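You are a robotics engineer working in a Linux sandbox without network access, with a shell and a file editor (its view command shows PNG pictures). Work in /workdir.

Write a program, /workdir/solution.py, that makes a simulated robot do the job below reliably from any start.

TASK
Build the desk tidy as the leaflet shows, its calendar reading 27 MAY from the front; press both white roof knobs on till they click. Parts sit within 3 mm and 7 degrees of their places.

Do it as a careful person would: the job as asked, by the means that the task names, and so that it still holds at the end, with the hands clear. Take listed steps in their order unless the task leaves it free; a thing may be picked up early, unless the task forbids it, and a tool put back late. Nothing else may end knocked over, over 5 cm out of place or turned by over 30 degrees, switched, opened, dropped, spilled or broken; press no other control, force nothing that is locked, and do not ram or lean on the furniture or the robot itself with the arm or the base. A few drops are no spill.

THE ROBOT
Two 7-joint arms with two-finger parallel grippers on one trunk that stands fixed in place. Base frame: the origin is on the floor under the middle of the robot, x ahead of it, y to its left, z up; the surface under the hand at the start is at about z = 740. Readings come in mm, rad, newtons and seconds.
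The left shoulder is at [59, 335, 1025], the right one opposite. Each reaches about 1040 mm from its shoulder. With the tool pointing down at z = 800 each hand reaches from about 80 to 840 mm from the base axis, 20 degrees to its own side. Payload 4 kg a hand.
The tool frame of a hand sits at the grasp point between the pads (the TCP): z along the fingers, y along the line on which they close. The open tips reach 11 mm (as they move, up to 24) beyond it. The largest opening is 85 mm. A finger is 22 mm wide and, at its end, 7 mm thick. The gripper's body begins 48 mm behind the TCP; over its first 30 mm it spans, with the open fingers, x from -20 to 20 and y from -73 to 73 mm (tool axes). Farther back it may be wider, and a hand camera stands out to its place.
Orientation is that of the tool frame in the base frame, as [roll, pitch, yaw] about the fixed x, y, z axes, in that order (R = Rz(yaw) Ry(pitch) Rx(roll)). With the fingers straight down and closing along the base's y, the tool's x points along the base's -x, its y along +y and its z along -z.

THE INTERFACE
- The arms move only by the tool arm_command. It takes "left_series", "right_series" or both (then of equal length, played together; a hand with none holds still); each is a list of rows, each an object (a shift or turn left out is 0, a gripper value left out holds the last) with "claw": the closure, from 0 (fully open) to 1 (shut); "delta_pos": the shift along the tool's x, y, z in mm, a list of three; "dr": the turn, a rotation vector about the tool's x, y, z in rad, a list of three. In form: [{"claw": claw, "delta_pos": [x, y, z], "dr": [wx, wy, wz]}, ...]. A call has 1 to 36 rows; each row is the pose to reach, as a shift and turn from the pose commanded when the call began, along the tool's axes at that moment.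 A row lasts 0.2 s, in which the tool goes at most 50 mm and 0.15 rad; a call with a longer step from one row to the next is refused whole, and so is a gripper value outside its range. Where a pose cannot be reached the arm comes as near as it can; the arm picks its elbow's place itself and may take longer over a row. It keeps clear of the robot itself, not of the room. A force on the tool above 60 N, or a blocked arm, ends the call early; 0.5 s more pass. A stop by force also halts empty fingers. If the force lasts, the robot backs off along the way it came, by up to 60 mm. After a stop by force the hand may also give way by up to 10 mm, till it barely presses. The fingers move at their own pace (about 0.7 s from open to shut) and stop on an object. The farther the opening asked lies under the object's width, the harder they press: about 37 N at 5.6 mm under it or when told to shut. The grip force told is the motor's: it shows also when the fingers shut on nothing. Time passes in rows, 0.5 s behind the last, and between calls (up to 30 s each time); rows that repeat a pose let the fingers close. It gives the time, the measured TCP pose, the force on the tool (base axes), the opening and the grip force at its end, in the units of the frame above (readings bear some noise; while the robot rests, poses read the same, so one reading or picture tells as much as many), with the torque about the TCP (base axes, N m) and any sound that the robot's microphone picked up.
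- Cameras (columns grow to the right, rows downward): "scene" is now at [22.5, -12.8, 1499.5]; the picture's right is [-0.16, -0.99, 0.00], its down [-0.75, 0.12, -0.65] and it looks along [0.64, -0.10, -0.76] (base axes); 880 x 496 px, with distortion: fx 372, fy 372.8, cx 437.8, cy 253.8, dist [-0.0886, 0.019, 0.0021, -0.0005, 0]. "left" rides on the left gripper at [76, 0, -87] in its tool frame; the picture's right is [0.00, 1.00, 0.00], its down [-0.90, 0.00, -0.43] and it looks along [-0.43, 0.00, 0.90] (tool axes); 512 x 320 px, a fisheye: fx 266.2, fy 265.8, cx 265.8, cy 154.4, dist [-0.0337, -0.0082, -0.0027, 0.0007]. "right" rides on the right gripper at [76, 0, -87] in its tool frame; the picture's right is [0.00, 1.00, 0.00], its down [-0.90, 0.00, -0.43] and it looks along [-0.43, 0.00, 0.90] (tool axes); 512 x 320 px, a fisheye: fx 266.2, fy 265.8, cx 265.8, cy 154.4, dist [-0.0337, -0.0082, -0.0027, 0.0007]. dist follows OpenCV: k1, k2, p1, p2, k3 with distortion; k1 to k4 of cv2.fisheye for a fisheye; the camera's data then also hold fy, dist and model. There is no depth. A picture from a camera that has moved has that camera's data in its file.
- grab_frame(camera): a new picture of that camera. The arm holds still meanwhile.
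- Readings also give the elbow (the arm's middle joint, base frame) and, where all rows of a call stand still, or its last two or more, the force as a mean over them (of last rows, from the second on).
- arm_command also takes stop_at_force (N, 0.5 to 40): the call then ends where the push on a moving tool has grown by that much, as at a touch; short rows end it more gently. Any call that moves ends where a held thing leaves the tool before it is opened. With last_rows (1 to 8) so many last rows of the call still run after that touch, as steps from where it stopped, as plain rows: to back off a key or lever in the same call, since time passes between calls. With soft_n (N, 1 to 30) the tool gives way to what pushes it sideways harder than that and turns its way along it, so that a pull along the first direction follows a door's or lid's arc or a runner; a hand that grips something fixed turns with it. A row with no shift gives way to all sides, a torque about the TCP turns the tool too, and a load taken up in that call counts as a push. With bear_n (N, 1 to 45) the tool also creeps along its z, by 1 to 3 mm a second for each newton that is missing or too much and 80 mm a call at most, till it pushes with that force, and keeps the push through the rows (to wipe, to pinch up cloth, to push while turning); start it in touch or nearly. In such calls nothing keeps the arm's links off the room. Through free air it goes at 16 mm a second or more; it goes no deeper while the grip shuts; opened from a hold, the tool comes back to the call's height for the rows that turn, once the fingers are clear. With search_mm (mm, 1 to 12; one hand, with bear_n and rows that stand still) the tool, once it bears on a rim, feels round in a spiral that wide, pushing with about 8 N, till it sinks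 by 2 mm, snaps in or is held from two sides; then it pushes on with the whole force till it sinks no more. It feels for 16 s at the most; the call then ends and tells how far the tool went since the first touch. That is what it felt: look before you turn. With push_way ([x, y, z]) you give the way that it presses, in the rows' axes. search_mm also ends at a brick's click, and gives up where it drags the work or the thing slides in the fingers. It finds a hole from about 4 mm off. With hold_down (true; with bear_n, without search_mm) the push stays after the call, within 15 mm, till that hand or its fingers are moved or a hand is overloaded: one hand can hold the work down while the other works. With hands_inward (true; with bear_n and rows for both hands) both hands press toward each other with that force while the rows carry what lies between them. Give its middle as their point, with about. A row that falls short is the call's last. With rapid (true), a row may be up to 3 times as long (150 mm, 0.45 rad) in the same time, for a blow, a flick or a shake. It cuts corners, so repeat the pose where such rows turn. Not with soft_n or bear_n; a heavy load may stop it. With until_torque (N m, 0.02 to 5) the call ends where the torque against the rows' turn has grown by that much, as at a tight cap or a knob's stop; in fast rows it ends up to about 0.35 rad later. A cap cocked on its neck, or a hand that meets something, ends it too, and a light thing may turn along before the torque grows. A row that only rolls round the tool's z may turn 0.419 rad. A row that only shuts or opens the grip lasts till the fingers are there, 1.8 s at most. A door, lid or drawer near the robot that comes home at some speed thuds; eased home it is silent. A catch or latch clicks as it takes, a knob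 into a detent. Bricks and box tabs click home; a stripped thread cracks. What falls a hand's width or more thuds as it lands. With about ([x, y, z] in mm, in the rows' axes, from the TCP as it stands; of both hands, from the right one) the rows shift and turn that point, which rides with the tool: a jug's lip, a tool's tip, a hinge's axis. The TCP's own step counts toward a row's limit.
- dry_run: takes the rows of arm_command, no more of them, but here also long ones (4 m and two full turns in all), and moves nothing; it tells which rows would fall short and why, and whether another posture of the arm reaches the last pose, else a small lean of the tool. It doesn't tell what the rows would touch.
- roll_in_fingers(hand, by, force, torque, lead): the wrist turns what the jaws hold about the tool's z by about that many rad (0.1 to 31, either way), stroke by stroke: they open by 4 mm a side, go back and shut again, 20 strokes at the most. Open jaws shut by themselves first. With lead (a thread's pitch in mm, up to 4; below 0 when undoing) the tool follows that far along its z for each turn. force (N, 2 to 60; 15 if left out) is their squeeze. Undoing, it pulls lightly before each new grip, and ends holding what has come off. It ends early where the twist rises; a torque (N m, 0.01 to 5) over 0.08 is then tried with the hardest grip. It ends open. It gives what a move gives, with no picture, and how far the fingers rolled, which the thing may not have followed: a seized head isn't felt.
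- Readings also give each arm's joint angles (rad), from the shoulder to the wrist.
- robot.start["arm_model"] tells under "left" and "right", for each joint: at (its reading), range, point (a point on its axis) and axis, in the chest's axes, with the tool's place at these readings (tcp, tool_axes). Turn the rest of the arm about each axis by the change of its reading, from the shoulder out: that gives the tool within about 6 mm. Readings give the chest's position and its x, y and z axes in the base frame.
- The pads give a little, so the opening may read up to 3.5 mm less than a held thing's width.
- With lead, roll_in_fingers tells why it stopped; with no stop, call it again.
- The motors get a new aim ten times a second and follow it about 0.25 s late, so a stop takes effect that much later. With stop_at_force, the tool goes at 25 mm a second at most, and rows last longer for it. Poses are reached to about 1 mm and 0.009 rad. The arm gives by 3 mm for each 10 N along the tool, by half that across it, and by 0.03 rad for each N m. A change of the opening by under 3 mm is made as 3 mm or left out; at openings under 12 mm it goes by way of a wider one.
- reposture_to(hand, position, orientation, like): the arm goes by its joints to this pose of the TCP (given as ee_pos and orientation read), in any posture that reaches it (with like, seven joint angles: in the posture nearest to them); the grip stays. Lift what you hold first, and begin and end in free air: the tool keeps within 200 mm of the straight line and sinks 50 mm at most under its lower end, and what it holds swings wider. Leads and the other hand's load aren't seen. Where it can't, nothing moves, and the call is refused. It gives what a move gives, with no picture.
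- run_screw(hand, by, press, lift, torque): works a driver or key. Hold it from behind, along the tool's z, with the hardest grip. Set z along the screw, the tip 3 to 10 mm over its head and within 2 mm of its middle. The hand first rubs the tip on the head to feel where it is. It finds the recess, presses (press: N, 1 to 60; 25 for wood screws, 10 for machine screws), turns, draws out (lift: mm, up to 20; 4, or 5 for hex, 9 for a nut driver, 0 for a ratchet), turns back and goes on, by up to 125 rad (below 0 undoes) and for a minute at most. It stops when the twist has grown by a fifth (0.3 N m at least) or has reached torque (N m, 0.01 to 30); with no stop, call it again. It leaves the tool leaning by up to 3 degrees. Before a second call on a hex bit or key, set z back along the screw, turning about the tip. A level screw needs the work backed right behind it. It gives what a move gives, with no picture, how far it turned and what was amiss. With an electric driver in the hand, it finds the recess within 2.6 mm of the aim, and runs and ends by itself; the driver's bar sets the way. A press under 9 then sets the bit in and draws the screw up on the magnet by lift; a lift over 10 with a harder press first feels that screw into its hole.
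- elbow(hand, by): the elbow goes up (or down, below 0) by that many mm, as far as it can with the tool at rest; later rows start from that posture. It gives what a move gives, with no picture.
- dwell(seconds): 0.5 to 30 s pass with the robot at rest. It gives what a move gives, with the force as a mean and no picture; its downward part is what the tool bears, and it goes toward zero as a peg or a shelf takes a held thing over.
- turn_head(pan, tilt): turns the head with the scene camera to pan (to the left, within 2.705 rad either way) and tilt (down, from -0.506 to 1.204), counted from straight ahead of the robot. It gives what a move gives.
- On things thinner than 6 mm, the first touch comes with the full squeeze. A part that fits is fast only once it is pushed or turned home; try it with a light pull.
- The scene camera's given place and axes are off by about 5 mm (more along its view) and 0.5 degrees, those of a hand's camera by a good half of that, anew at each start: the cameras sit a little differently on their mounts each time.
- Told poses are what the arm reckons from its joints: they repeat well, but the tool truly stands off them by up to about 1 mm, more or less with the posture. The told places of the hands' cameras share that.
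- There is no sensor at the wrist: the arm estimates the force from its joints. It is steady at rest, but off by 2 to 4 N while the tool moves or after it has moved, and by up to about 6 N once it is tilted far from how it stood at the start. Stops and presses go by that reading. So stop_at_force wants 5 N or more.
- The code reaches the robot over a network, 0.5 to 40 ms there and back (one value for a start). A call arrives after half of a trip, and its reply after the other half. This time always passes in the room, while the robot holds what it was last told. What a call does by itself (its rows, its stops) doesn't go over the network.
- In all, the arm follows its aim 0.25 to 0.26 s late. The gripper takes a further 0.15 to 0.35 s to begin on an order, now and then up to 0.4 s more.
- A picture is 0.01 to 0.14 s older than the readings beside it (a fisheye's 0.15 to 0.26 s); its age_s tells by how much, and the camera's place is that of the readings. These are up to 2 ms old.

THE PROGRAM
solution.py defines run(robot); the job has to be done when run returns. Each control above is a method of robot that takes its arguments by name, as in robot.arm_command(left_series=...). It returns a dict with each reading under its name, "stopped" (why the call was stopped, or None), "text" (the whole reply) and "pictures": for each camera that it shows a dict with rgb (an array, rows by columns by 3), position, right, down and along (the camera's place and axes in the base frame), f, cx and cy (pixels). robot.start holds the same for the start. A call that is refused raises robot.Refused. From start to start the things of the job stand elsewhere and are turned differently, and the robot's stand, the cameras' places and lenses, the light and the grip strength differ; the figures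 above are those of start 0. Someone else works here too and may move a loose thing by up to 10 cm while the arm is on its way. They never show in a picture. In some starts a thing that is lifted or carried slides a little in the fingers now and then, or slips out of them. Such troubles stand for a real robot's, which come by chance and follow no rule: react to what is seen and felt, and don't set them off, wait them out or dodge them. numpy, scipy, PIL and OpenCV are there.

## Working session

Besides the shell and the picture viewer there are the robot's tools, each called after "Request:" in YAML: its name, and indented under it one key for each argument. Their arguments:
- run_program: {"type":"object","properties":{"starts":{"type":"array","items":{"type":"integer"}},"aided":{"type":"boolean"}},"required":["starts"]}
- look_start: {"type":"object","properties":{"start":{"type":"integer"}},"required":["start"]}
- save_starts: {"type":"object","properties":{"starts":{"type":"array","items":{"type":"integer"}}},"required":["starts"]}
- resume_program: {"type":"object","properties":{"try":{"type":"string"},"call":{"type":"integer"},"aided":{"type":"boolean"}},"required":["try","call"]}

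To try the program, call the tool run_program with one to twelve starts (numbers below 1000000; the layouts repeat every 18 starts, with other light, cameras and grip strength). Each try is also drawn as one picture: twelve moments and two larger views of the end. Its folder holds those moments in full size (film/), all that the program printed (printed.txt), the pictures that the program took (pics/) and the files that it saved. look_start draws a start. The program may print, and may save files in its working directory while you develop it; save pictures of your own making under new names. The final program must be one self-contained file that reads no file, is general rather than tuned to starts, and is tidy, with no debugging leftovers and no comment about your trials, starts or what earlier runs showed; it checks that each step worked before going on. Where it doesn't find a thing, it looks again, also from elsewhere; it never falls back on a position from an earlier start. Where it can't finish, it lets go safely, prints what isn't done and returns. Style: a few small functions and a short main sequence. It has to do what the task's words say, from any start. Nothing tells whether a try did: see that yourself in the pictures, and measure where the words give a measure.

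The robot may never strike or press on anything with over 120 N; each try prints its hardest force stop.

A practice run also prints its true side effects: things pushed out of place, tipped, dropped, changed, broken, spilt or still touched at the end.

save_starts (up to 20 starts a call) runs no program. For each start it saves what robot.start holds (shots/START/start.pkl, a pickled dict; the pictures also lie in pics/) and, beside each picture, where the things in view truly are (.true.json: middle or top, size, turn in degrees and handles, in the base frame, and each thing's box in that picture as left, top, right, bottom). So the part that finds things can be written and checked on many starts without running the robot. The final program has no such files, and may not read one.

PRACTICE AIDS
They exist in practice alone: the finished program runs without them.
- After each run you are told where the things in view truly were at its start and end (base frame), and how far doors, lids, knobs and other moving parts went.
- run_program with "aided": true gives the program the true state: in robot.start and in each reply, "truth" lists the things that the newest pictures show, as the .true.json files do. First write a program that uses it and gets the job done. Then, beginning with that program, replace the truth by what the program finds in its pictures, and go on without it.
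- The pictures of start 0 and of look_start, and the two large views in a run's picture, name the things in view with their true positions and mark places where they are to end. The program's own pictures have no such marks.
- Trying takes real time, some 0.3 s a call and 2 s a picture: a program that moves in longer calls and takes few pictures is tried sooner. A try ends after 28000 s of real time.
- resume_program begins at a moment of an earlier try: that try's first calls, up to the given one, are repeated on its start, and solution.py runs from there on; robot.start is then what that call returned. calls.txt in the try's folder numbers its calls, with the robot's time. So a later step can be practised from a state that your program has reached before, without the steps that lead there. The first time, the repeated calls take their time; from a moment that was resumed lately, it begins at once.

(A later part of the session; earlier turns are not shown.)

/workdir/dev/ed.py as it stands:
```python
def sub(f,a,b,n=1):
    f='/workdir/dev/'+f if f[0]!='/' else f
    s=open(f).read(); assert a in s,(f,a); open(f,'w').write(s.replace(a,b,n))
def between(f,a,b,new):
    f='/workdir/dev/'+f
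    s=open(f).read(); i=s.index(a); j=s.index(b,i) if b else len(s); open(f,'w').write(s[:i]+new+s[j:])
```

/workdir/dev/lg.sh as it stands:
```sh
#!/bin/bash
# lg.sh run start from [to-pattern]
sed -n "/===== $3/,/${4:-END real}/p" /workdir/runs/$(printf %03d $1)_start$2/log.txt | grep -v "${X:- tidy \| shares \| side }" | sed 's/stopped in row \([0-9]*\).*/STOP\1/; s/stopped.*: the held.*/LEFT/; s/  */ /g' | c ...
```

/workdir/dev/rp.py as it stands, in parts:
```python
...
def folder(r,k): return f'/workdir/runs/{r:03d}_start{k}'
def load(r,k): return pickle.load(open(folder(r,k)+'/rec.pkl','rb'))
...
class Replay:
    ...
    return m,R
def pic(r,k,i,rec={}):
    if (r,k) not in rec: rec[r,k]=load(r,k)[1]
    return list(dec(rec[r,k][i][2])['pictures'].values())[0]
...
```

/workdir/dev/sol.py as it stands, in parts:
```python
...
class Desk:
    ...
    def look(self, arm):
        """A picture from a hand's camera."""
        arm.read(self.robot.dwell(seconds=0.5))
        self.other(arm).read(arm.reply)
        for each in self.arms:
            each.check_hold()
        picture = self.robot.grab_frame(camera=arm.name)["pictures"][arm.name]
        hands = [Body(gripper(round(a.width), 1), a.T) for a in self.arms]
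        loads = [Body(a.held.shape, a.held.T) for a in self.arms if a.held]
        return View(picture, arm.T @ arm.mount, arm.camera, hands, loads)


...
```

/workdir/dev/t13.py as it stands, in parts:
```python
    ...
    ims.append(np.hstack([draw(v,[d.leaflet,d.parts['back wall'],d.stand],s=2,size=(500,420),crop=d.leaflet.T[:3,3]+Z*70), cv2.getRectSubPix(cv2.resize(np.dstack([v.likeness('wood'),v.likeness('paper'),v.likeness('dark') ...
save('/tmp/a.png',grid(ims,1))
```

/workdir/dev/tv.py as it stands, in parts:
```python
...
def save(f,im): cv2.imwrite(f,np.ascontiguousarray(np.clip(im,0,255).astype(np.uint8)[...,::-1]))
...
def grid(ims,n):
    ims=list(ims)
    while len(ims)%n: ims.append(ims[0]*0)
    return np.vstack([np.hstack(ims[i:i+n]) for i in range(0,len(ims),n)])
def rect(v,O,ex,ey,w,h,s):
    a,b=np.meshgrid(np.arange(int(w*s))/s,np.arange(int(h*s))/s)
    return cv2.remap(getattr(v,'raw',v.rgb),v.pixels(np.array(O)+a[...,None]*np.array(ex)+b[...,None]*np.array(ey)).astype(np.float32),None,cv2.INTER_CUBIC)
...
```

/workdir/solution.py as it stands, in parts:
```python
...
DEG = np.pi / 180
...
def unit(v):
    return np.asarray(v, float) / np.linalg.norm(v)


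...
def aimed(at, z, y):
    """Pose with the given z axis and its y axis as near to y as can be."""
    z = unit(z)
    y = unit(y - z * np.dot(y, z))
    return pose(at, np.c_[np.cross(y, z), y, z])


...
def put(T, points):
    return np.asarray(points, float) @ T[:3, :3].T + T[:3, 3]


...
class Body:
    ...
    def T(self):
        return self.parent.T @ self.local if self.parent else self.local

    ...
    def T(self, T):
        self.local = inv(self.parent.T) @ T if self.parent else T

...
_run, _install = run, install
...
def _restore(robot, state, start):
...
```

Request:
run_program:
  starts: [0,1,2,3,5,7,9,12]
  aided: true

```text
start 0: the program ran to its end; ended at 436 s after 236 calls; force stops 0; side effects: tidy outer is still touched; picture: runs/014_start0/film.png
truly, at the start (base frame, mm): desk tidy base middle [582.0, -36.0, 746.0], turned 154.0 degrees; tidy back wall middle [788.0, -48.0, 783.0], turned -88.0 degrees; tall inner wall middle [735.0, 291.0, 798.0], turned -78.0 degrees; tall inner wall middle [762.0, 167.0, 798.0], turned -78.0 degrees; end wall middle [716.0, 380.0, 783.0], turned -78.0 degrees; end wall middle [744.0, 251.0, 783.0], turned -78.0 degrees; front panel middle [632.0, 330.0, 779.0], turned 102.0 degrees; front panel middle [654.0, 232.0, 779.0], turned -78.0 degrees; pen divider middle [753.0, 208.0, 779.0], turned -78.0 degrees; pen divider middle [725.0, 337.0, 779.0], turned -78.0 degrees; little drawer middle [474.0, -411.0, 752.0], turned 178.0 degrees; calendar shelf middle [436.0, -309.0, 757.0], turned 172.0 degrees; green month bar middle [495.0, -209.0, 746.0], turned -139.0 degrees; blue month bar middle [776.0, -400.0, 752.0], turned -6.0 degrees; white month bar middle [749.0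, -456.0, 752.0], turned -179.0 degrees; pink date cube middle [616.0, -178.0, 758.0], turned -104.0 degrees
truly, at the end (base frame, mm): desk tidy base middle [486.0, 14.0, 746.0], turned -96.0 degrees; tidy back wall middle [510.0, 11.0, 784.0], turned -96.0 degrees; tall inner wall middle [489.0, 51.0, 799.0], turned -96.0 degrees; tall inner wall middle [481.0, -24.0, 799.0], turned -96.0 degrees; end wall middle [480.0, 256.0, 911.0], turned 55.0 degrees; end wall middle [744.0, 251.0, 783.0], turned -78.0 degrees; front panel middle [632.0, 330.0, 779.0], turned 102.0 degrees; front panel middle [654.0, 232.0, 779.0], turned -78.0 degrees; pen divider middle [753.0, 208.0, 779.0], turned -78.0 degrees; pen divider middle [725.0, 337.0, 779.0], turned -78.0 degrees; little drawer middle [474.0, -411.0, 752.0], turned 178.0 degrees; calendar shelf middle [436.0, -309.0, 757.0], turned 172.0 degrees; green month bar middle [495.0, -209.0, 746.0], turned -139.0 degrees; blue month bar middle [776.0, -400.0, 752.0], turned -6.0 degrees; white month bar middle [749.0, -456.0, 752.0], turned -179.0 degrees; pink date cube middle [616.0, -178.0, 758.0], turned -104.0 degrees
left end wall: it slipped out of the fingers; trying again
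left end wall: the left arm has no free way; trying again
left end wall: the left arm has no free way; trying again
left end wall: the left arm has no free way; trying again
left end wall: the left arm has no free way; trying again
left end wall: the left arm has no free way; trying again
left end wall: the left arm has no free way; trying again
left end wall: the left arm has no free way; trying again
left end wall: the left arm has no free way; trying again
left end wall: the left arm has no free way; trying again
left end wall: the left arm has no free way; trying again
left end wall: the left arm has no free way; trying again
left end wall: the left arm has no free way; trying again
left end wall: the left arm has no free way; trying again
Stopped: the left end wall would not go in its place
Not done: left end wall, right end wall, left front panel, right front panel, left divider, right divider, drawer, shelf, green bar, blue bar, white bar, pink cube, cream cube, roof, left knob, right knob, flower
Not withdrawn: the left arm has no free way
Not withdrawn: the left arm has no free way

start 1: the program ran to its end; ended at 1748 s after 1190 calls; force stops 0; side effects: none; picture: runs/014_start1/film.png
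truly, at the start (base frame, mm): desk tidy base middle [472.0, -4.0, 746.0], turned 5.0 degrees; tidy back wall middle [668.0, -60.0, 783.0], turned -87.0 degrees; tall inner wall middle [601.0, 281.0, 798.0], turned -91.0 degrees; tall inner wall middle [599.0, 155.0, 798.0], turned -91.0 degrees; end wall middle [603.0, 372.0, 783.0], turned -91.0 degrees; end wall middle [601.0, 240.0, 783.0], turned -91.0 degrees; front panel middle [511.0, 343.0, 779.0], turned 89.0 degrees; front panel middle [509.0, 243.0, 779.0], turned -91.0 degrees; pen divider middle [600.0, 196.0, 779.0], turned -91.0 degrees; pen divider middle [602.0, 328.0, 779.0], turned -91.0 degrees; little drawer middle [752.0, -423.0, 756.0], turned -97.0 degrees; calendar shelf middle [323.0, -364.0, 757.0], turned -10.0 degrees; green month bar middle [544.0, -146.0, 746.0], turned 51.0 degrees; blue month bar middle [439.0, -180.0, 746.0], turned -75.0 degrees; white month bar middle [859.0, -222.0, 746.0], turned 101.0 degrees; pink date cube middle [655.0, -575.0, 758.0], turned -48.0 degrees
truly, at the end (base frame, mm): desk tidy base middle [400.0, 19.0, 746.0], turned -84.0 degrees; tidy back wall middle [424.0, 22.0, 784.0], turned 96.0 degrees; tall inner wall middle [395.0, 57.0, 799.0], turned -84.0 degrees; tall inner wall middle [403.0, -19.0, 799.0], turned -84.0 degrees; end wall middle [387.0, 127.0, 784.0], turned -84.0 degrees; end wall middle [410.0, -89.0, 784.0], turned -84.0 degrees; front panel middle [365.0, 97.0, 788.0], turned 96.0 degrees; front panel middle [383.0, -64.0, 788.0], turned -84.0 degrees; pen divider middle [407.0, -55.0, 788.0], turned -84.0 degrees; pen divider middle [391.0, 93.0, 788.0], turned -84.0 degrees; little drawer middle [385.0, 18.0,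 765.0], turned -84.0 degrees; calendar shelf middle [391.0, 18.0, 796.0], turned -84.0 degrees; green month bar middle [394.0, 18.0, 791.0], turned 96.0 degrees; blue month bar middle [382.0, 17.0, 791.0], turned -84.0 degrees; white month bar middle [384.0, 244.0, 746.0], turned -135.0 degrees; pink date cube middle [655.0, -575.0, 758.0], turned -48.0 degrees
white bar: it is no longer where it was; trying again
white bar: it is no longer where it was; trying again
white bar: it is no longer where it was; trying again
white bar: it is no longer where it was; trying again
white bar: it is no longer where it was; trying again
white bar: it is no longer where it was; trying again
Stopped: the white bar is not to be found
Not done: white bar, pink cube, cream cube, roof, left knob, right knob, flower

start 2: the program ran to its end; ended at 582 s after 364 calls; force stops 0; side effects: none; picture: runs/014_start2/film.png
truly, at the start (base frame, mm): desk tidy base middle [695.0, -43.0, 746.0], turned -89.0 degrees; tidy back wall middle [790.0, 13.0, 783.0], turned -91.0 degrees; tall inner wall middle [682.0, 284.0, 798.0], turned -93.0 degrees; tall inner wall middle [677.0, 157.0, 798.0], turned -93.0 degrees; end wall middle [686.0, 374.0, 783.0], turned -93.0 degrees; end wall middle [681.0, 242.0, 783.0], turned -93.0 degrees; front panel middle [593.0, 348.0, 779.0], turned 87.0 degrees; front panel middle [589.0, 248.0, 779.0], turned -93.0 degrees; pen divider middle [679.0, 199.0, 779.0], turned -93.0 degrees; pen divider middle [685.0, 330.0, 779.0], turned -93.0 degrees; little drawer middle [514.0, -97.0, 752.0], turned -12.0 degrees; calendar shelf middle [475.0, -279.0, 757.0], turned 91.0 degrees; green month bar middle [817.0, -557.0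, 746.0], turned 126.0 degrees; blue month bar middle [458.0, 51.0, 746.0], turned -124.0 degrees; white month bar middle [518.0, -518.0, 746.0], turned -154.0 degrees; pink date cube middle [667.0, -332.0, 764.0], turned -174.0 degrees
truly, at the end (base frame, mm): desk tidy base middle [624.0, -31.0, 746.0], turned -89.0 degrees; tidy back wall middle [648.0, -30.0, 784.0], turned -89.0 degrees; tall inner wall middle [623.0, 7.0, 799.0], turned -89.0 degrees; tall inner wall middle [623.0, -68.0, 799.0], turned -89.0 degrees; end wall middle [622.0, 78.0, 784.0], turned -90.0 degrees; end wall middle [624.0, -139.0, 784.0], turned -90.0 degrees; front panel middle [597.0, 50.0, 788.0], turned 91.0 degrees; front panel middle [589.0, 248.0, 779.0], turned -93.0 degrees; pen divider middle [679.0, 199.0, 779.0], turned -93.0 degrees; pen divider middle [684.0, 330.0, 779.0], turned -93.0 degrees; little drawer middle [514.0, -97.0, 752.0], turned -12.0 degrees; calendar shelf middle [475.0, -279.0, 757.0], turned 91.0 degrees; green month bar middle [817.0, -557.0, 746.0], turned 126.0 degrees; blue month bar middle [458.0, 51.0, 746.0], turned -124.0 degrees; white month bar middle [518.0, -518.0, 746.0], turned -154.0 degrees; pink date cube middle [667.0, -332.0, 764.0], turned -174.0 degrees
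Stopped: the right front panel is not to be found
Not done: right front panel, left divider, right divider, drawer, shelf, green bar, blue bar, white bar, pink cube, cream cube, roof, left knob, right knob, flower

start 3: the program ran to its end; ended at 2216 s after 1381 calls; force stops 0; side effects: none; picture: runs/014_start3/film.png
truly, at the start (base frame, mm): desk tidy base middle [602.0, 74.0, 746.0], turned -90.0 degrees; tidy back wall middle [716.0, 79.0, 783.0], turned -95.0 degrees; tall inner wall middle [567.0, 413.0, 798.0], turned -81.0 degrees; tall inner wall middle [587.0, 288.0, 798.0], turned -81.0 degrees; end wall middle [552.0, 503.0, 783.0], turned -81.0 degrees; end wall middle [574.0, 372.0, 783.0], turned -81.0 degrees; front panel middle [466.0, 457.0, 779.0], turned 99.0 degrees; front panel middle [483.0, 359.0, 779.0], turned -81.0 degrees; pen divider middle [581.0, 329.0, 779.0], turned -81.0 degrees; pen divider middle [559.0, 459.0, 779.0], turned -81.0 degrees; little drawer middle [671.0, -153.0, 758.0], turned 175.0 degrees; calendar shelf middle [412.0, -374.0, 757.0], turned 108.0 degrees; green month bar middle [557.0, -419.0, 746.0], turned -64.0 degrees; blue month bar middle [429.0, 63.0, 746.0], turned -2.0 degrees; white month bar middle [328.0, -174.0, 746.0], turned 72.0 degrees; pink date cube middle [622.0, -324.0, 764.0], turned 151.0 degrees
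truly, at the end (base frame, mm): desk tidy base middle [543.0, 74.0, 746.0], turned -90.0 degrees; tidy back wall middle [567.0, 74.0, 784.0], turned -90.0 degrees; tall inner wall middle [542.0, 112.0, 799.0], turned -90.0 degrees; tall inner wall middle [543.0, 36.0, 799.0], turned -90.0 degrees; end wall middle [542.0, 182.0, 784.0], turned -90.0 degrees; end wall middle [543.0, -35.0, 784.0], turned -90.0 degrees; front panel middle [517.0, 155.0, 788.0], turned 90.0 degrees; front panel middle [518.0, -7.0, 788.0], turned -90.0 degrees; pen divider middle [543.0, -1.0, 788.0], turned -90.0 degrees; pen divider middle [542.0, 149.0, 788.0], turned -90.0 degrees; little drawer middle [528.0, 74.0, 765.0], turned -89.0 degrees; calendar shelf middle [535.0, 74.0, 796.0], turned -90.0 degrees; white month bar middle [512.0, 74.0, 791.0], turned -90.0 degrees; pink date cube middle [524.0, 93.0, 815.0], turned -90.0 degrees; cream date cube middle [524.0, 55.0, 815.0], turned -89.0 degrees; tidy roof middle [534.0, 74.0, 840.0], turned 90.0 degrees
roof: the tidy is no longer where it was; trying again
roof: the tidy is no longer where it was; trying again
roof: the tidy is no longer where it was; trying again
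left knob: it does not go in; trying again
left knob: the tidy is no longer where it was; trying again
left knob: the tidy is no longer where it was; trying again
left knob: the tidy is no longer where it was; trying again
left knob: the tidy is no longer where it was; trying again
left knob: the tidy is no longer where it was; trying again
Stopped: the left knob is not to be found
Not done: left knob, right knob, flower

start 5: the program ran to its end; ended at 945 s after 604 calls; force stops 0; side effects: none; picture: runs/014_start5/film.png
truly, at the start (base frame, mm): desk tidy base middle [540.0, -95.0, 746.0], turned -130.0 degrees; tidy back wall middle [740.0, -86.0, 783.0], turned -88.0 degrees; tall inner wall middle [695.0, 256.0, 798.0], turned -81.0 degrees; tall inner wall middle [715.0, 131.0, 798.0], turned -81.0 degrees; end wall middle [680.0, 345.0, 783.0], turned -81.0 degrees; end wall middle [701.0, 215.0, 783.0], turned -81.0 degrees; front panel middle [594.0, 300.0, 779.0], turned 99.0 degrees; front panel middle [610.0, 201.0, 779.0], turned -81.0 degrees; pen divider middle [709.0, 171.0, 779.0], turned -81.0 degrees; pen divider middle [687.0, 302.0, 779.0], turned -81.0 degrees; little drawer middle [544.0, -582.0, 752.0], turned -173.0 degrees; calendar shelf middle [667.0, -615.0, 757.0], turned 6.0 degrees; green month bar middle [341.0, -507.0, 746.0], turned -85.0 degrees; blue month bar middle [872.0, -293.0, 746.0], turned 180.0 degrees; white month bar middle [870.0, -524.0, 746.0], turned -17.0 degrees; pink date cube middle [409.0, -395.0, 758.0], turned -95.0 degrees
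truly, at the end (base frame, mm): desk tidy base middle [482.0, 0.0, 746.0], turned -90.0 degrees; tidy back wall middle [506.0, 0.0, 784.0], turned 90.0 degrees; tall inner wall middle [481.0, 38.0, 799.0], turned -91.0 degrees; tall inner wall middle [481.0, -37.0, 799.0], turned -90.0 degrees; end wall middle [482.0, 109.0, 784.0], turned -90.0 degrees; end wall middle [480.0, -108.0, 784.0], turned -90.0 degrees; front panel middle [457.0, 82.0, 788.0], turned 89.0 degrees; front panel middle [455.0, -80.0, 788.0], turned -90.0 degrees; pen divider middle [481.0, -74.0, 788.0], turned -90.0 degrees; pen divider middle [482.0, 75.0, 788.0], turned -90.0 degrees; little drawer middle [467.0, 1.0, 765.0], turned -91.0 degrees; calendar shelf middle [474.0, 0.0, 796.0], turned -90.0 degrees; green month bar middle [476.0, 1.0, 791.0], turned 90.0 degrees; blue month bar middle [872.0, -293.0, 746.0], turned 180.0 degrees; white month bar middle [870.0, -524.0, 746.0], turned -17.0 degrees; pink date cube middle [409.0, -395.0, 758.0], turned -95.0 degrees
Stopped: there is no way to grip the blue bar
Not done: blue bar, white bar, pink cube, cream cube, roof, left knob, right knob, flower

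start 7: the program ran to its end; ended at 813 s after 531 calls; force stops 0; side effects: none; picture: runs/014_start7/film.png
truly, at the start (base frame, mm): desk tidy base middle [479.0, 92.0, 746.0], turned -177.0 degrees; tidy back wall middle [687.0, 47.0, 783.0], turned -93.0 degrees; tall inner wall middle [593.0, 407.0, 798.0], turned -64.0 degrees; tall inner wall middle [649.0, 293.0, 798.0], turned -64.0 degrees; end wall middle [554.0, 488.0, 783.0], turned -64.0 degrees; end wall middle [611.0, 370.0, 783.0], turned -64.0 degrees; front panel middle [484.0, 420.0, 779.0], turned 116.0 degrees; front panel middle [528.0, 330.0, 779.0], turned -64.0 degrees; pen divider middle [630.0, 330.0, 779.0], turned -64.0 degrees; pen divider middle [573.0, 449.0, 779.0], turned -64.0 degrees; little drawer middle [567.0, -213.0, 758.0], turned -82.0 degrees; calendar shelf middle [513.0, -37.0, 757.0], turned -161.0 degrees; green month bar middle [500.0, -470.0, 746.0], turned 113.0 degrees; blue month bar middle [531.0, -137.0, 752.0], turned -1.0 degrees; white month bar middle [725.0, -264.0, 749.0], turned -4.0 degrees; pink date cube middle [416.0, -337.0, 761.0], turned 34.0 degrees
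truly, at the end (base frame, mm): desk tidy base middle [394.0, 68.0, 746.0], turned -97.0 degrees; tidy back wall middle [418.0, 65.0, 784.0], turned -97.0 degrees; tall inner wall middle [398.0, 106.0, 799.0], turned -97.0 degrees; tall inner wall middle [389.0, 31.0, 799.0], turned -97.0 degrees; end wall middle [407.0, 176.0, 784.0], turned -97.0 degrees; end wall middle [380.0, -39.0, 784.0], turned -97.0 degrees; front panel middle [379.0, 152.0, 788.0], turned 83.0 degrees; front panel middle [358.0, -8.0, 788.0], turned -97.0 degrees; pen divider middle [384.0, -5.0, 788.0], turned -97.0 degrees; pen divider middle [403.0, 142.0, 788.0], turned -97.0 degrees; little drawer middle [380.0, 70.0, 765.0], turned 84.0 degrees; calendar shelf middle [386.0, 70.0, 796.0], turned -97.0 degrees; green month bar middle [500.0, -470.0, 746.0], turned 113.0 degrees; blue month bar middle [531.0, -137.0, 752.0], turned -1.0 degrees; white month bar middle [725.0, -264.0, 749.0], turned -4.0 degrees; pink date cube middle [416.0, -337.0, 761.0], turned 34.0 degrees
drawer: it is no longer where it was; trying again
Stopped: there is no way to grip the green bar
Not done: green bar, blue bar, white bar, pink cube, cream cube, roof, left knob, right knob, flower

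start 9: the program ran to its end; ended at 1930 s after 1176 calls; force stops 0; side effects: none; picture: runs/014_start9/film.png
truly, at the start (base frame, mm): desk tidy base middle [551.0, 13.0, 746.0], turned -90.0 degrees; tidy back wall middle [662.0, -5.0, 783.0], turned -95.0 degrees; tall inner wall middle [661.0, 347.0, 798.0], turned -86.0 degrees; tall inner wall middle [669.0, 221.0, 798.0], turned -86.0 degrees; end wall middle [655.0, 438.0, 783.0], turned -86.0 degrees; end wall middle [663.0, 306.0, 783.0], turned -86.0 degrees; front panel middle [565.0, 401.0, 779.0], turned 94.0 degrees; front panel middle [571.0, 301.0, 779.0], turned -86.0 degrees; pen divider middle [666.0, 262.0, 779.0], turned -86.0 degrees; pen divider middle [657.0, 394.0, 779.0], turned -86.0 degrees; little drawer middle [373.0, -62.0, 752.0], turned 46.0 degrees; calendar shelf middle [845.0, -238.0, 757.0], turned -82.0 degrees; green month bar middle [404.0, -191.0, 746.0], turned 153.0 degrees; blue month bar middle [429.0, 20.0, 746.0], turned -7.0 degrees; white month bar middle [553.0, -216.0, 752.0], turned 156.0 degrees; pink date cube middle [685.0, -477.0, 758.0], turned -95.0 degrees
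truly, at the end (base frame, mm): desk tidy base middle [551.0, 13.0, 746.0], turned -90.0 degrees; tidy back wall middle [575.0, 13.0, 784.0], turned -90.0 degrees; tall inner wall middle [550.0, 51.0, 799.0], turned -90.0 degrees; tall inner wall middle [550.0, -25.0, 799.0], turned -90.0 degrees; end wall middle [550.0, 122.0, 784.0], turned -90.0 degrees; end wall middle [550.0, -95.0, 784.0], turned -90.0 degrees; front panel middle [525.0, 94.0, 788.0], turned 90.0 degrees; front panel middle [526.0, -68.0, 788.0], turned -90.0 degrees; pen divider middle [551.0, -61.0, 788.0], turned -90.0 degrees; pen divider middle [550.0, 88.0, 788.0], turned -89.0 degrees; little drawer middle [510.0, 13.0, 765.0], turned -90.0 degrees; calendar shelf middle [543.0, 13.0, 796.0], turned -90.0 degrees; white month bar middle [520.0, 14.0, 791.0], turned -90.0 degrees; pink date cube middle [532.0, 33.0, 815.0], turned -90.0 degrees; cream date cube middle [532.0, -6.0, 815.0], turned -90.0 degrees; tidy roof middle [298.0, -390.0, 743.0], turned -160.0 degrees
shelf: the fingers missed it; trying again
cream cube: it slipped out of the fingers; trying again
roof: it slipped out of the fingers; trying again
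roof: the fingers missed it; trying again
roof: it is no longer where it was; trying again
roof: the fingers missed it; trying again
roof: the fingers missed it; trying again
roof: the fingers missed it; trying again
roof: the fingers missed it; trying again
roof: the fingers missed it; trying again
roof: the fingers missed it; trying again
roof: the tidy is no longer where it was; trying again
roof: the tidy is no longer where it was; trying again
roof: the tidy is no longer where it was; trying again
roof: the tidy is no longer where it was; trying again
roof: the tidy is no longer where it was; trying again
roof: the tidy is no longer where it was; trying again
roof: it slipped out of the fingers; trying again
Stopped: the roof would not go in its place
Not done: roof, left knob, right knob, flower

start 12: the program ran to its end; ended at 354 s after 185 calls; force stops 0; side effects: none; picture: runs/014_start12/film.png
truly, at the start (base frame, mm): desk tidy base middle [572.0, -19.0, 746.0], turned -30.0 degrees; tidy back wall middle [809.0, 41.0, 783.0], turned -81.0 degrees; tall inner wall middle [684.0, 307.0, 798.0], turned -89.0 degrees; tall inner wall middle [686.0, 181.0, 798.0], turned -89.0 degrees; end wall middle [682.0, 398.0, 783.0], turned -89.0 degrees; end wall middle [685.0, 266.0, 783.0], turned -89.0 degrees; front panel middle [590.0, 365.0, 779.0], turned 91.0 degrees; front panel middle [593.0, 265.0, 779.0], turned -89.0 degrees; pen divider middle [686.0, 222.0, 779.0], turned -89.0 degrees; pen divider middle [683.0, 354.0, 779.0], turned -89.0 degrees; little drawer middle [751.0, -388.0, 758.0], turned -20.0 degrees; calendar shelf middle [560.0, -210.0, 757.0], turned -133.0 degrees; green month bar middle [668.0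, -377.0, 752.0], turned -52.0 degrees; blue month bar middle [445.0, -353.0, 746.0], turned -146.0 degrees; white month bar middle [541.0, -392.0, 746.0], turned -121.0 degrees; pink date cube middle [754.0, -573.0, 758.0], turned 32.0 degrees
truly, at the end (base frame, mm): desk tidy base middle [477.0, 5.0, 746.0], turned -90.0 degrees; tidy back wall middle [501.0, 5.0, 784.0], turned -90.0 degrees; tall inner wall middle [695.0, 346.0, 801.0], turned -89.0 degrees; tall inner wall middle [686.0, 181.0, 798.0], turned -89.0 degrees; end wall middle [682.0, 398.0, 783.0], turned -89.0 degrees; end wall middle [685.0, 266.0, 783.0], turned -89.0 degrees; front panel middle [590.0, 365.0, 779.0], turned 91.0 degrees; front panel middle [593.0, 265.0, 779.0], turned -89.0 degrees; pen divider middle [686.0, 222.0, 779.0], turned -89.0 degrees; pen divider middle [683.0, 358.0, 779.0], turned -89.0 degrees; little drawer middle [751.0, -388.0, 758.0], turned -20.0 degrees; calendar shelf middle [560.0, -210.0, 757.0], turned -133.0 degrees; green month bar middle [668.0, -377.0, 752.0], turned -52.0 degrees; blue month bar middle [445.0, -353.0, 746.0], turned -146.0 degrees; white month bar middle [541.0, -392.0, 746.0], turned -121.0 degrees; pink date cube middle [754.0, -573.0, 758.0], turned 32.0 degrees
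left tall wall: it slipped out of the fingers; trying again
Stopped: the left tall wall is not to be found
Not done: left tall wall, right tall wall, left end wall, right end wall, left front panel, right front panel, left divider, right divider, drawer, shelf, green bar, blue bar, white bar, pink cube, cream cube, roof, left knob, right knob, flower
```

```bash
cd /workdir/dev; echo "--- start3"; ./lg.sh 14 3 "blue bar" | head -120
```

```text
--- start3
567@910 ===== blue bar
574@921 settle blue bar 0.79 0.76 1
574@921 plan blue bar left slack 0.00 w 12 final True tilts [1. 0.]
577@924 settle blue bar 0.84 0.79 1
580@929 grip 12 11.90
596@955 held [0.9 0.7 0.89 0.7 ] 0.83 [ 0.3 2.03 0.05 -0.01 -0.05 -0.22]
598@962 lower (0,0) 0.41 [-0.2 0.2 5.2] None
607@980 push [ 0.18 0.53 -0.57] None
614@986 SITS blue bar 0.89 [-0.14 0.18 -0.29 -0.13 -0.43 0.15]
614@986 ===== white bar
621@996 settle white bar 0.88 0.25 1
621@996 prints white bar [0.74 0.14 0.05] [0.01 0.05 1. ]
621@996 plan white bar left slack 0.00 w 12 final True tilts [3. 0.]
625@1006 settle white bar 0.88 0.26 1
628@1010 grip 12 11.90
644@1039 held [0.72 0.85 0.66 0.5 ] 0.47 [ 0.42 0.27 0.09 -0.01 -0.26 -0.33]
646@1046 lower (0,0) -0.16 [2.1 0.6 1.6] None
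654@1053 SITS white bar 0.97 [-0.02 -0.61 0.15 -0.14 0.02 0.01]
654@1053 ===== pink cube
661@1068 settle pink cube 0.72 0.87 1
661@1068 prints pink cube [ 0.81 0.23 -0.02] [-0.01 -0.01 1. ]
661@1068 plan pink cube right slack 0.00 w 36 final True tilts [1. 0.]
664@1073 settle pink cube 0.82 0.77 1
667@1078 grip 36 36.00
676@1090 travel left 3 12.22 18
683@1102 held [0.77 0.78 0.77 0.78] 0.64 [ 0.48 0.52 0.43 0.03 -0.01 0.08]
685@1110 lower (0,0) -0.22 [-1.3 -1.9 1.7] None
693@1118 SITS pink cube 0.97 [-0.35 -0.07 -0.47 0.44 -0.48 -0.19]
693@1118 ===== cream cube
693@1118 travel left 1 10.55 18
700@1131 settle cream cube 0.88 0.90 1
700@1131 prints cream cube [0.39 0.14 0.1 ] [-0. -1. 0.]
700@1131 plan cream cube right slack 0.00 w 36.00 final False tilts [35. 55.]
703@1135 settle cream cube 0.87 0.89 1
706@1141 grip 36.00 36.00
711@1154 held [0.87 0.87] 0.43 [ 0.39 -0.78 0.33 -0.04 0.03 0.5 ]
725@1170 settle cream cube 0.74 0.67 1
725@1170 prints cream cube [0.26 0.13 0. ] [-1. -0.02 0. ]
725@1170 plan cream cube right slack 0.00 w 36.00 final False tilts [35. 55.]
728@1178 settle cream cube 0.61 0.75 1
731@1183 grip 36.00 36.00
736@1196 held [0.93 0.96] 0.84 [ 0.96 0.87 0.29 -0.12 -0.11 0.13]
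750@1213 settle cream cube 0.89 0.84 1
750@1213 prints cream cube [0.26 0.05 0.01] [1. 0.01 0. ]
750@1213 plan cream cube right slack 0.00 w 36.00 final False tilts [45. 45.]
755@1219 settle cream cube 0.57 0.84 1
758@1224 grip 36.00 36.00
765@1238 held [1. 1.] 0.75 [ 0. 1.61 0.27 0.03 0.04 -1.04]
777@1252 settle cream cube 0.87 0.82 1
777@1252 prints cream cube [0.31 0.19 0.05] [-1. -0. 0.01]
777@1252 plan cream cube right slack 0.00 w 36.00 final False tilts [35. 55.]
780@1255 settle cream cube 0.82 0.80 1
783@1261 grip 36.00 36.00
790@1275 held [0.85 0.88] 0.84 [ 1.11 0.32 0.27 -0.05 -0.01 -0.02]
804@1291 settle cream cube 0.88 0.78 1
804@1291 prints cream cube [0.24 0.04 0.02] [1. 0.01 0.01]
804@1291 plan cream cube right slack 0.00 w 36.00 final False tilts [45. 45.]
809@1298 settle cream cube 0.69 0.79 1
812@1304 grip 36.00 36.00
819@1318 held [0.98 0.98] 0.75 [ 0.15 1.24 0.27 0.07 0.11 -0.78]
831@1331 settle cream cube 0.77 0.87 1
831@1331 prints cream cube [0.3 0.13 0.03] [-1. -0. 0.01]
831@1331 plan cream cube right slack 0.00 w 36.00 final False tilts [34. 55.]
834@1335 settle cream cube 0.66 0.83 1
837@1340 grip 36.00 36.00
844@1354 held [0.97 0.97] 0.82 [ 1.49 0.6 0.22 0.01 0.03 -0.3 ]
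858@1371 settle cream cube 0.88 0.85 1
858@1371 prints cream cube [0.26 0.05 0.02] [1. 0.01 0. ]
858@1371 plan cream cube right slack 0.00 w 36.00 final False tilts [55. 35.]
863@1378 settle cream cube 0.70 0.77 1
866@1384 grip 36.00 36.00
873@1398 held [0.88 0.88] 0.83 [ 0.63 1.29 0.27 0.02 0.05 -1.33]
885@1410 settle cream cube 0.78 0.79 1
885@1410 prints cream cube [0.31 0.27 0.08] [-1. -0. 0.]
891@1420 settle cream cube 0.73 0.75 1
891@1420 prints cream cube [0.39 0.13 0.12] [ 0. -0. -1.]
891@1420 handover 4.23 [396. 196. 910.] [-0.5 0.71 -0.5 ] [-0. -1. -0.]
891@1420 plan cream cube left slack 0.00 w 36 final True tilts [0. 0.]
891@1420 plan cream cube right slack 0.00 w 36.00 final False tilts [45. 45.]
896@1430 settle cream cube 0.55 0.78 1
899@1435 grip 36.00 36.00
908@1449 held [0.68 0.64 0.68 0.64] 0.44 [ 0.34 -0.7 0.14 0.03 0.02 0.42]
913@1454 held [0.82 0.77 0.67 0.52] 0.48 [-0.19 0.1 0.09 -0.03 -0.05 0.81]
916@1461 grip 36 36.00
936@1494 held [0.5 0.85 0.32 0.55] 0.76 [ 0.2 1.35 0.03 -0.01 -0.1 0.91]
938@1503 lower (0,0) -1.54 [2.8 0.4 2.7] None
946@1510 SITS cream cube 0.85 [ 0.55 -0.01 -0.31 0.64 0.11 -0.72]
946@1510 ===== roof
953@1520 settle roof 0.78 0.82 1
953@1520 plan roof right slack 0.00 w 58 final True tilts [15. 15.]
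956@1524 settle roof 0.81 0.86 1
959@1528 grip 58 58.10
993@1613 held [0.86 0.86] 0.88 [ 0.04 0.07 0.19 0.03 -0.03 -0.24]
1005@1632 settle roof 0.86 0.96 1
1005@1632 handover 7.62 [370.94 170.16 907.88] [ 0.09 0.15 -0.98] [-0.43 -0.75 -0.5 ]
1005@1632 plan roof left slack 0.00 w 58 final True tilts [15. 15.]
1005@1632 plan roof right slack 0.00 w 58.00 final False tilts [54. 54.]
1010@1647 settle roof 0.53 0.80 1
1013@1652 grip 58.00 58.10
1021@1671 held [0.86 0.89 0.86 0.89] 0.90 [-0.24 -0.44 0.2 0.09 -0.02 0.09]
1026@1675 held [0.76 0.89 0.74 0.89] 0.88 [ 0.36 0.52 0.11 -0.08 0.03 0.07]
1029@1682 grip 58 58.10
1049@1717 held [0.73 0.92 0.73 0.92] 0.93 [-0.34 -0.45 0.19 -0.08 -0.5 -0.23]
1051@1722 lower (0,0) 0.12 [2.1 1.4 5.7] None
1059@1728 SITS roof 0.82 [-0.08 0.36 0.17 0.92 0.24 -0.16]
1059@1728 ===== left knob
1066@1738 settle left knob 0.55 0.80 1
1066@1738 plan left knob right slack 0.00 w 15 final True tilts [0. 0.]
1069@1742 settle left knob 0.55 0.80 1
1072@1746 grip 15 16.70
1089@1771 held [0.38 0.57 0.57 0.72] 0.19 [ -8.6 -10.64 0.26 -0. 0. -0. ]
1094@1776 held [0.63 0.78 0.61 0.12] 0.14 [-0.05 -0.13 0.09 -0. 0. 0. ]
1096@1779 lower (0,0) 15.00 [-1.5 -0.3 -0.6] STOP10
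1100@1782 held [0.57 0.62 0.67 0.62] 0.32 [-0.47 -0.71 0.05 -0. 0. 0. ]
1102@1785 lower (0,0) 15.70 [-1.9 -1.8 -1.9] STOP6
1106@1788 held [0.57 0.52 0.63 0.52] 0.33 [-1.03 -1.42 0.11 -0. 0. 0. ]
1108@1791 lower (0.80,0.00) 17.20 [-1.1 -1.5 -0.3] STOP5
1112@1794 held [0.63 0.48 0.6 0.48] 0.32 [-0.56 -0.17 -0.16 0. -0. -0. ]
1114@1797 lower (0.00,0.80) 17.29 [-1.9 -2.5 0.1] STOP6
1118@1800 held [0.5 0.48 0.5 0.48] 0.34 [ 0.37 0.03 0.15 -0. 0. 0. ]
```

View /workdir/runs/014_start3/film.png

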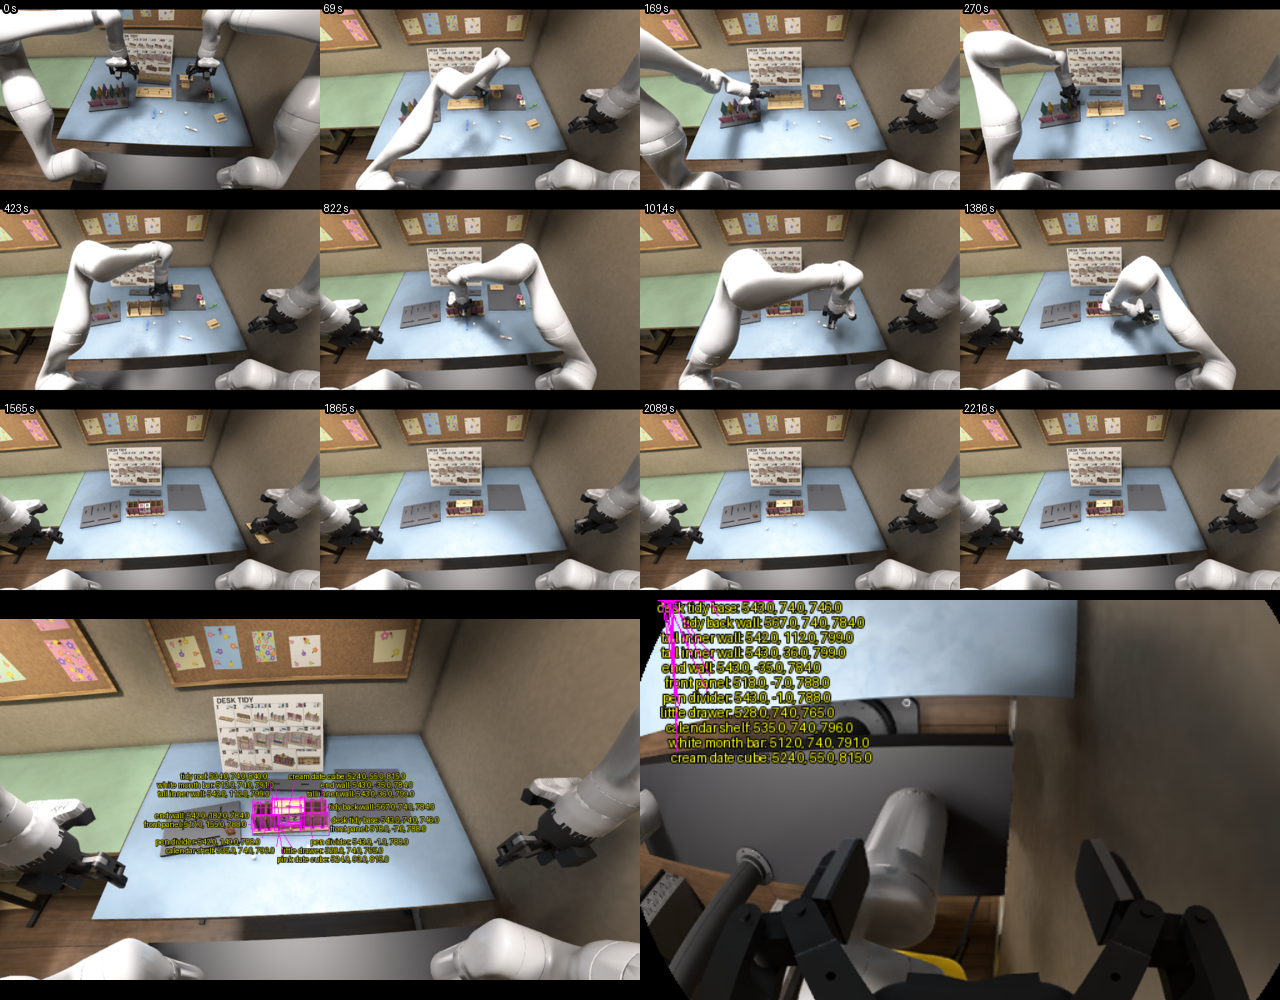

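```bash
cd /workdir/dev; cat > /tmp/k1.py <<'E'
import sys; sys.path.insert(0,'/workdir/dev')
from rp import *
rec=load(14,3)[1]
ids=[i for i in range(1059,1100) if rec[i][0]=='grab_frame']
print([(i,rec[i][1]['camera']) for i in ids])
ims=[pic(14,3,i)['rgb'].copy() for i in ids]
for i,im in zip(ids,ims): cv2.putText(im,str(i),(5,20),0,.6,(255,0,0),2)
while len(ims)%3: ims.append(ims[0]*0)
cv2.imwrite('/tmp/a.png',np.vstack([np.hstack(ims[i:i+3]) for i in range(0,len(ims),3)])[...,::-1])
E
python3 /tmp/k1.py
```

```text
[(1062, 'right'), (1065, 'right'), (1068, 'right'), (1077, 'right'), (1080, 'right'), (1086, 'right'), (1088, 'left'), (1091, 'right'), (1093, 'left'), (1097, 'right'), (1099, 'left')]
```

View /tmp/a.png

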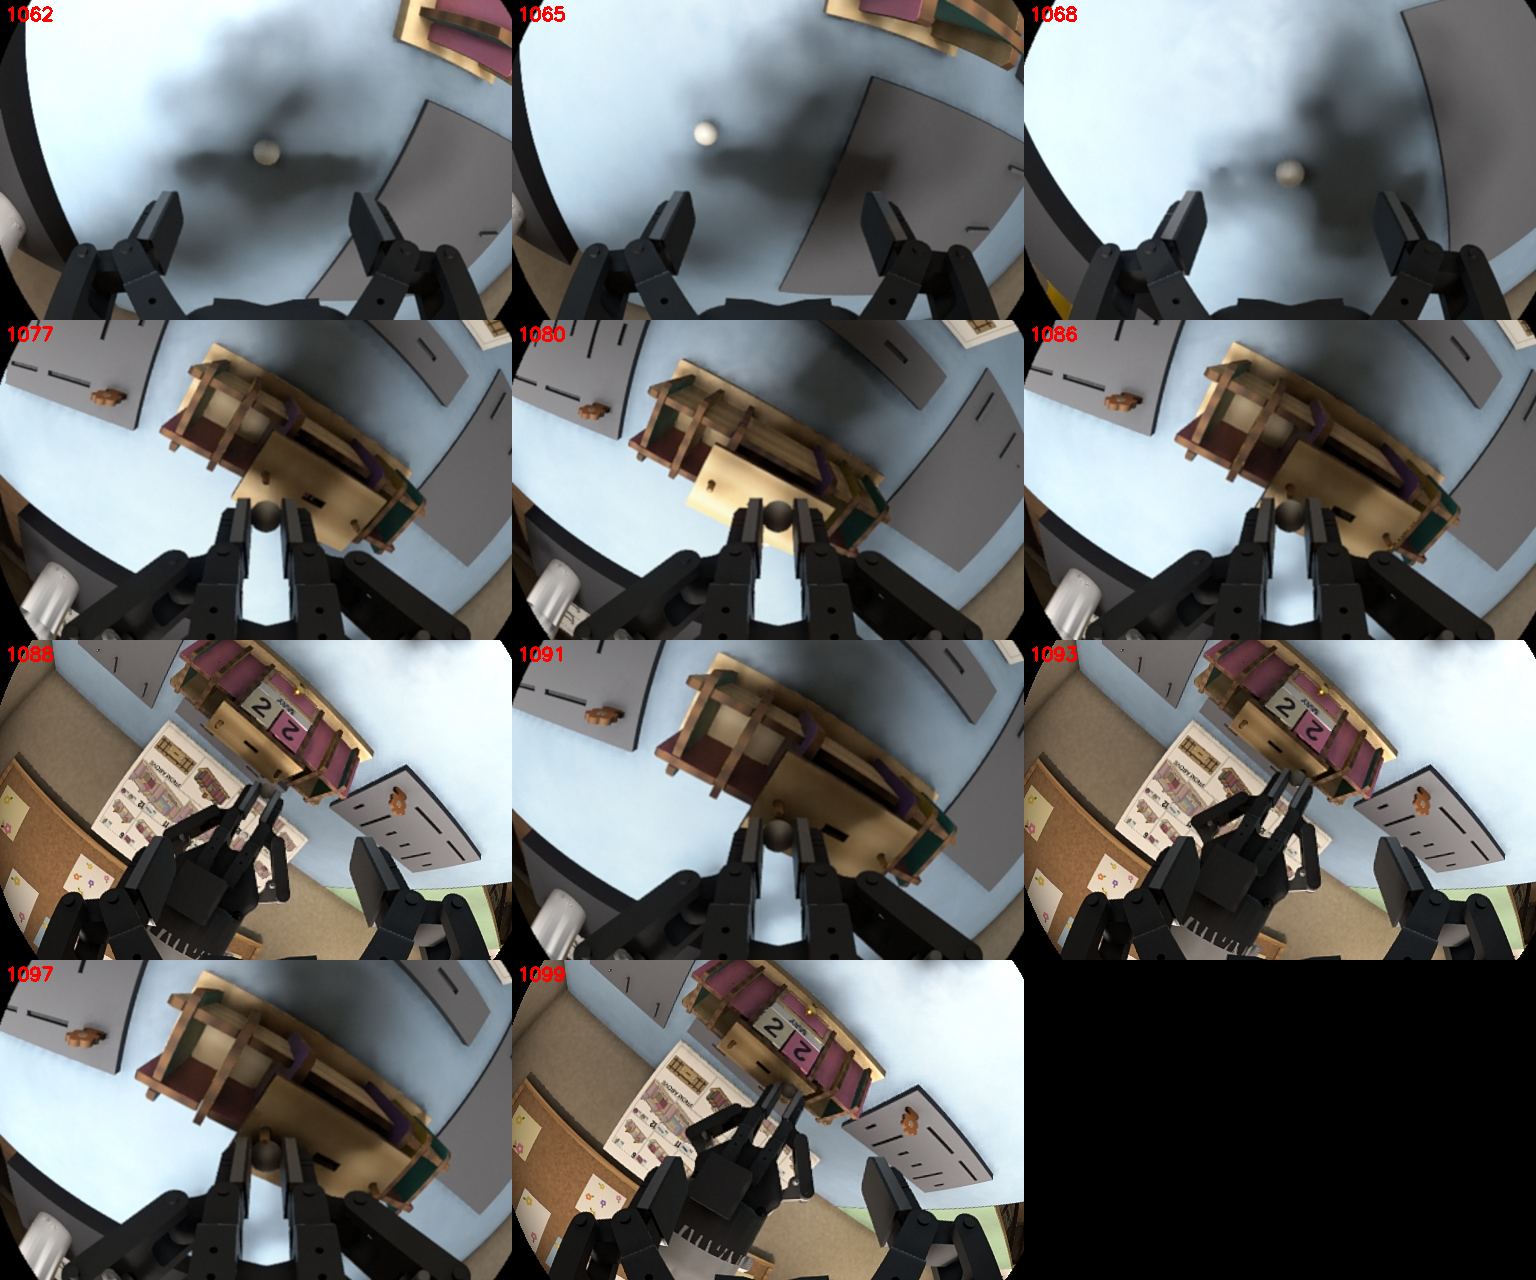

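```bash
cd /workdir/dev; cat >> rp.py <<'E'
E
python3 - <<'E'
from ed import *
sub('rp.py','def pic(','''def module(path,name='runsol'):
    spec=importlib.util.spec_from_file_location(name,path); m=importlib.util.module_from_spec(spec); sys.modules[name]=m; spec.loader.exec_module(m); return m
def at(r,k,name,upto=1e9,own=True,verbose=False):
    """the desk as it was when that part's turn came"""
    m=module(folder(r,k)+'/solution.py' if own else '/workdir/solution.py'); R=Replay(r,k,upto)
    states,old=pickle.load(open(folder(r,k)+'/states.pkl','rb')); n,state=states[name]
    last=[c[2] for c in R.rec[:n] if not isinstance(c[2],str) and 'left_ee_pos' in c[2]][-1]
    fake=types.SimpleNamespace(dwell=lambda seconds:last)
    d=m._restore(fake,state,old[1] if old else R.start); d.robot=R; R.i=n
    for a in d.arms: a.robot=R
    m.NOTE=lambda *w: print(R.i,*map(m._fmt,w)) if verbose else None
    return m,R,d
def go(m,d,name):
    try: m._install(d,d.parts[name])
    except Stop: pass
    except m.Trouble as e: print('Trouble',e)
def pic(''')
E
cat > /tmp/c1.py <<'E'
import sys; sys.path.insert(0,'/workdir/dev')
from rp import *
from tv import rect,grid,save,put,unit,aimed,X,Y,Z,DEG
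out=[]
for k in (3,9):
    m,R,d=at(14,k,'cream cube'); rp0=m.read_prints
    def hook(desk,views,part):
        r=rp0(desk,views,part); out.append((k,R.i,part.T.copy(),[(v.T,v.rgb,v.focal,v.centre,v.dist) for v in views])); 
        row=[]
        for n,up in ((-Y,Z),(X,Z),(Y,Z),(-X,Z),(Z,Y),(-Z,-Y)):
            F=part.T@aimed(18*n,n,up); v=max(views,key=lambda v:F[:3,2]@unit(v.eye-F[:3,3])); f=F[:3,2]@unit(v.eye-F[:3,3])
            im=rect(v,put(F,[-20,20,0]),F[:3,0],-F[:3,1],40,40,2.5); im=im*200/np.percentile(im,80)*(f>.15)
            row.append(im)
        lab=np.zeros((100,70,3)); cv2.putText(lab,str(R.i),(2,50),0,.7,(255,255,255),2)
        rows.append(np.hstack([lab]+row)); return r
    rows=globals().setdefault('rows',[])
    m.read_prints=hook; go(m,d,'cream cube')
save('/tmp/a.png',grid(rows,2))
E
time python3 /tmp/c1.py
```

```text
cream cube: it slipped out of the fingers; trying again
real	0m30.571s
user	0m30.906s
sys	0m0.655s
```

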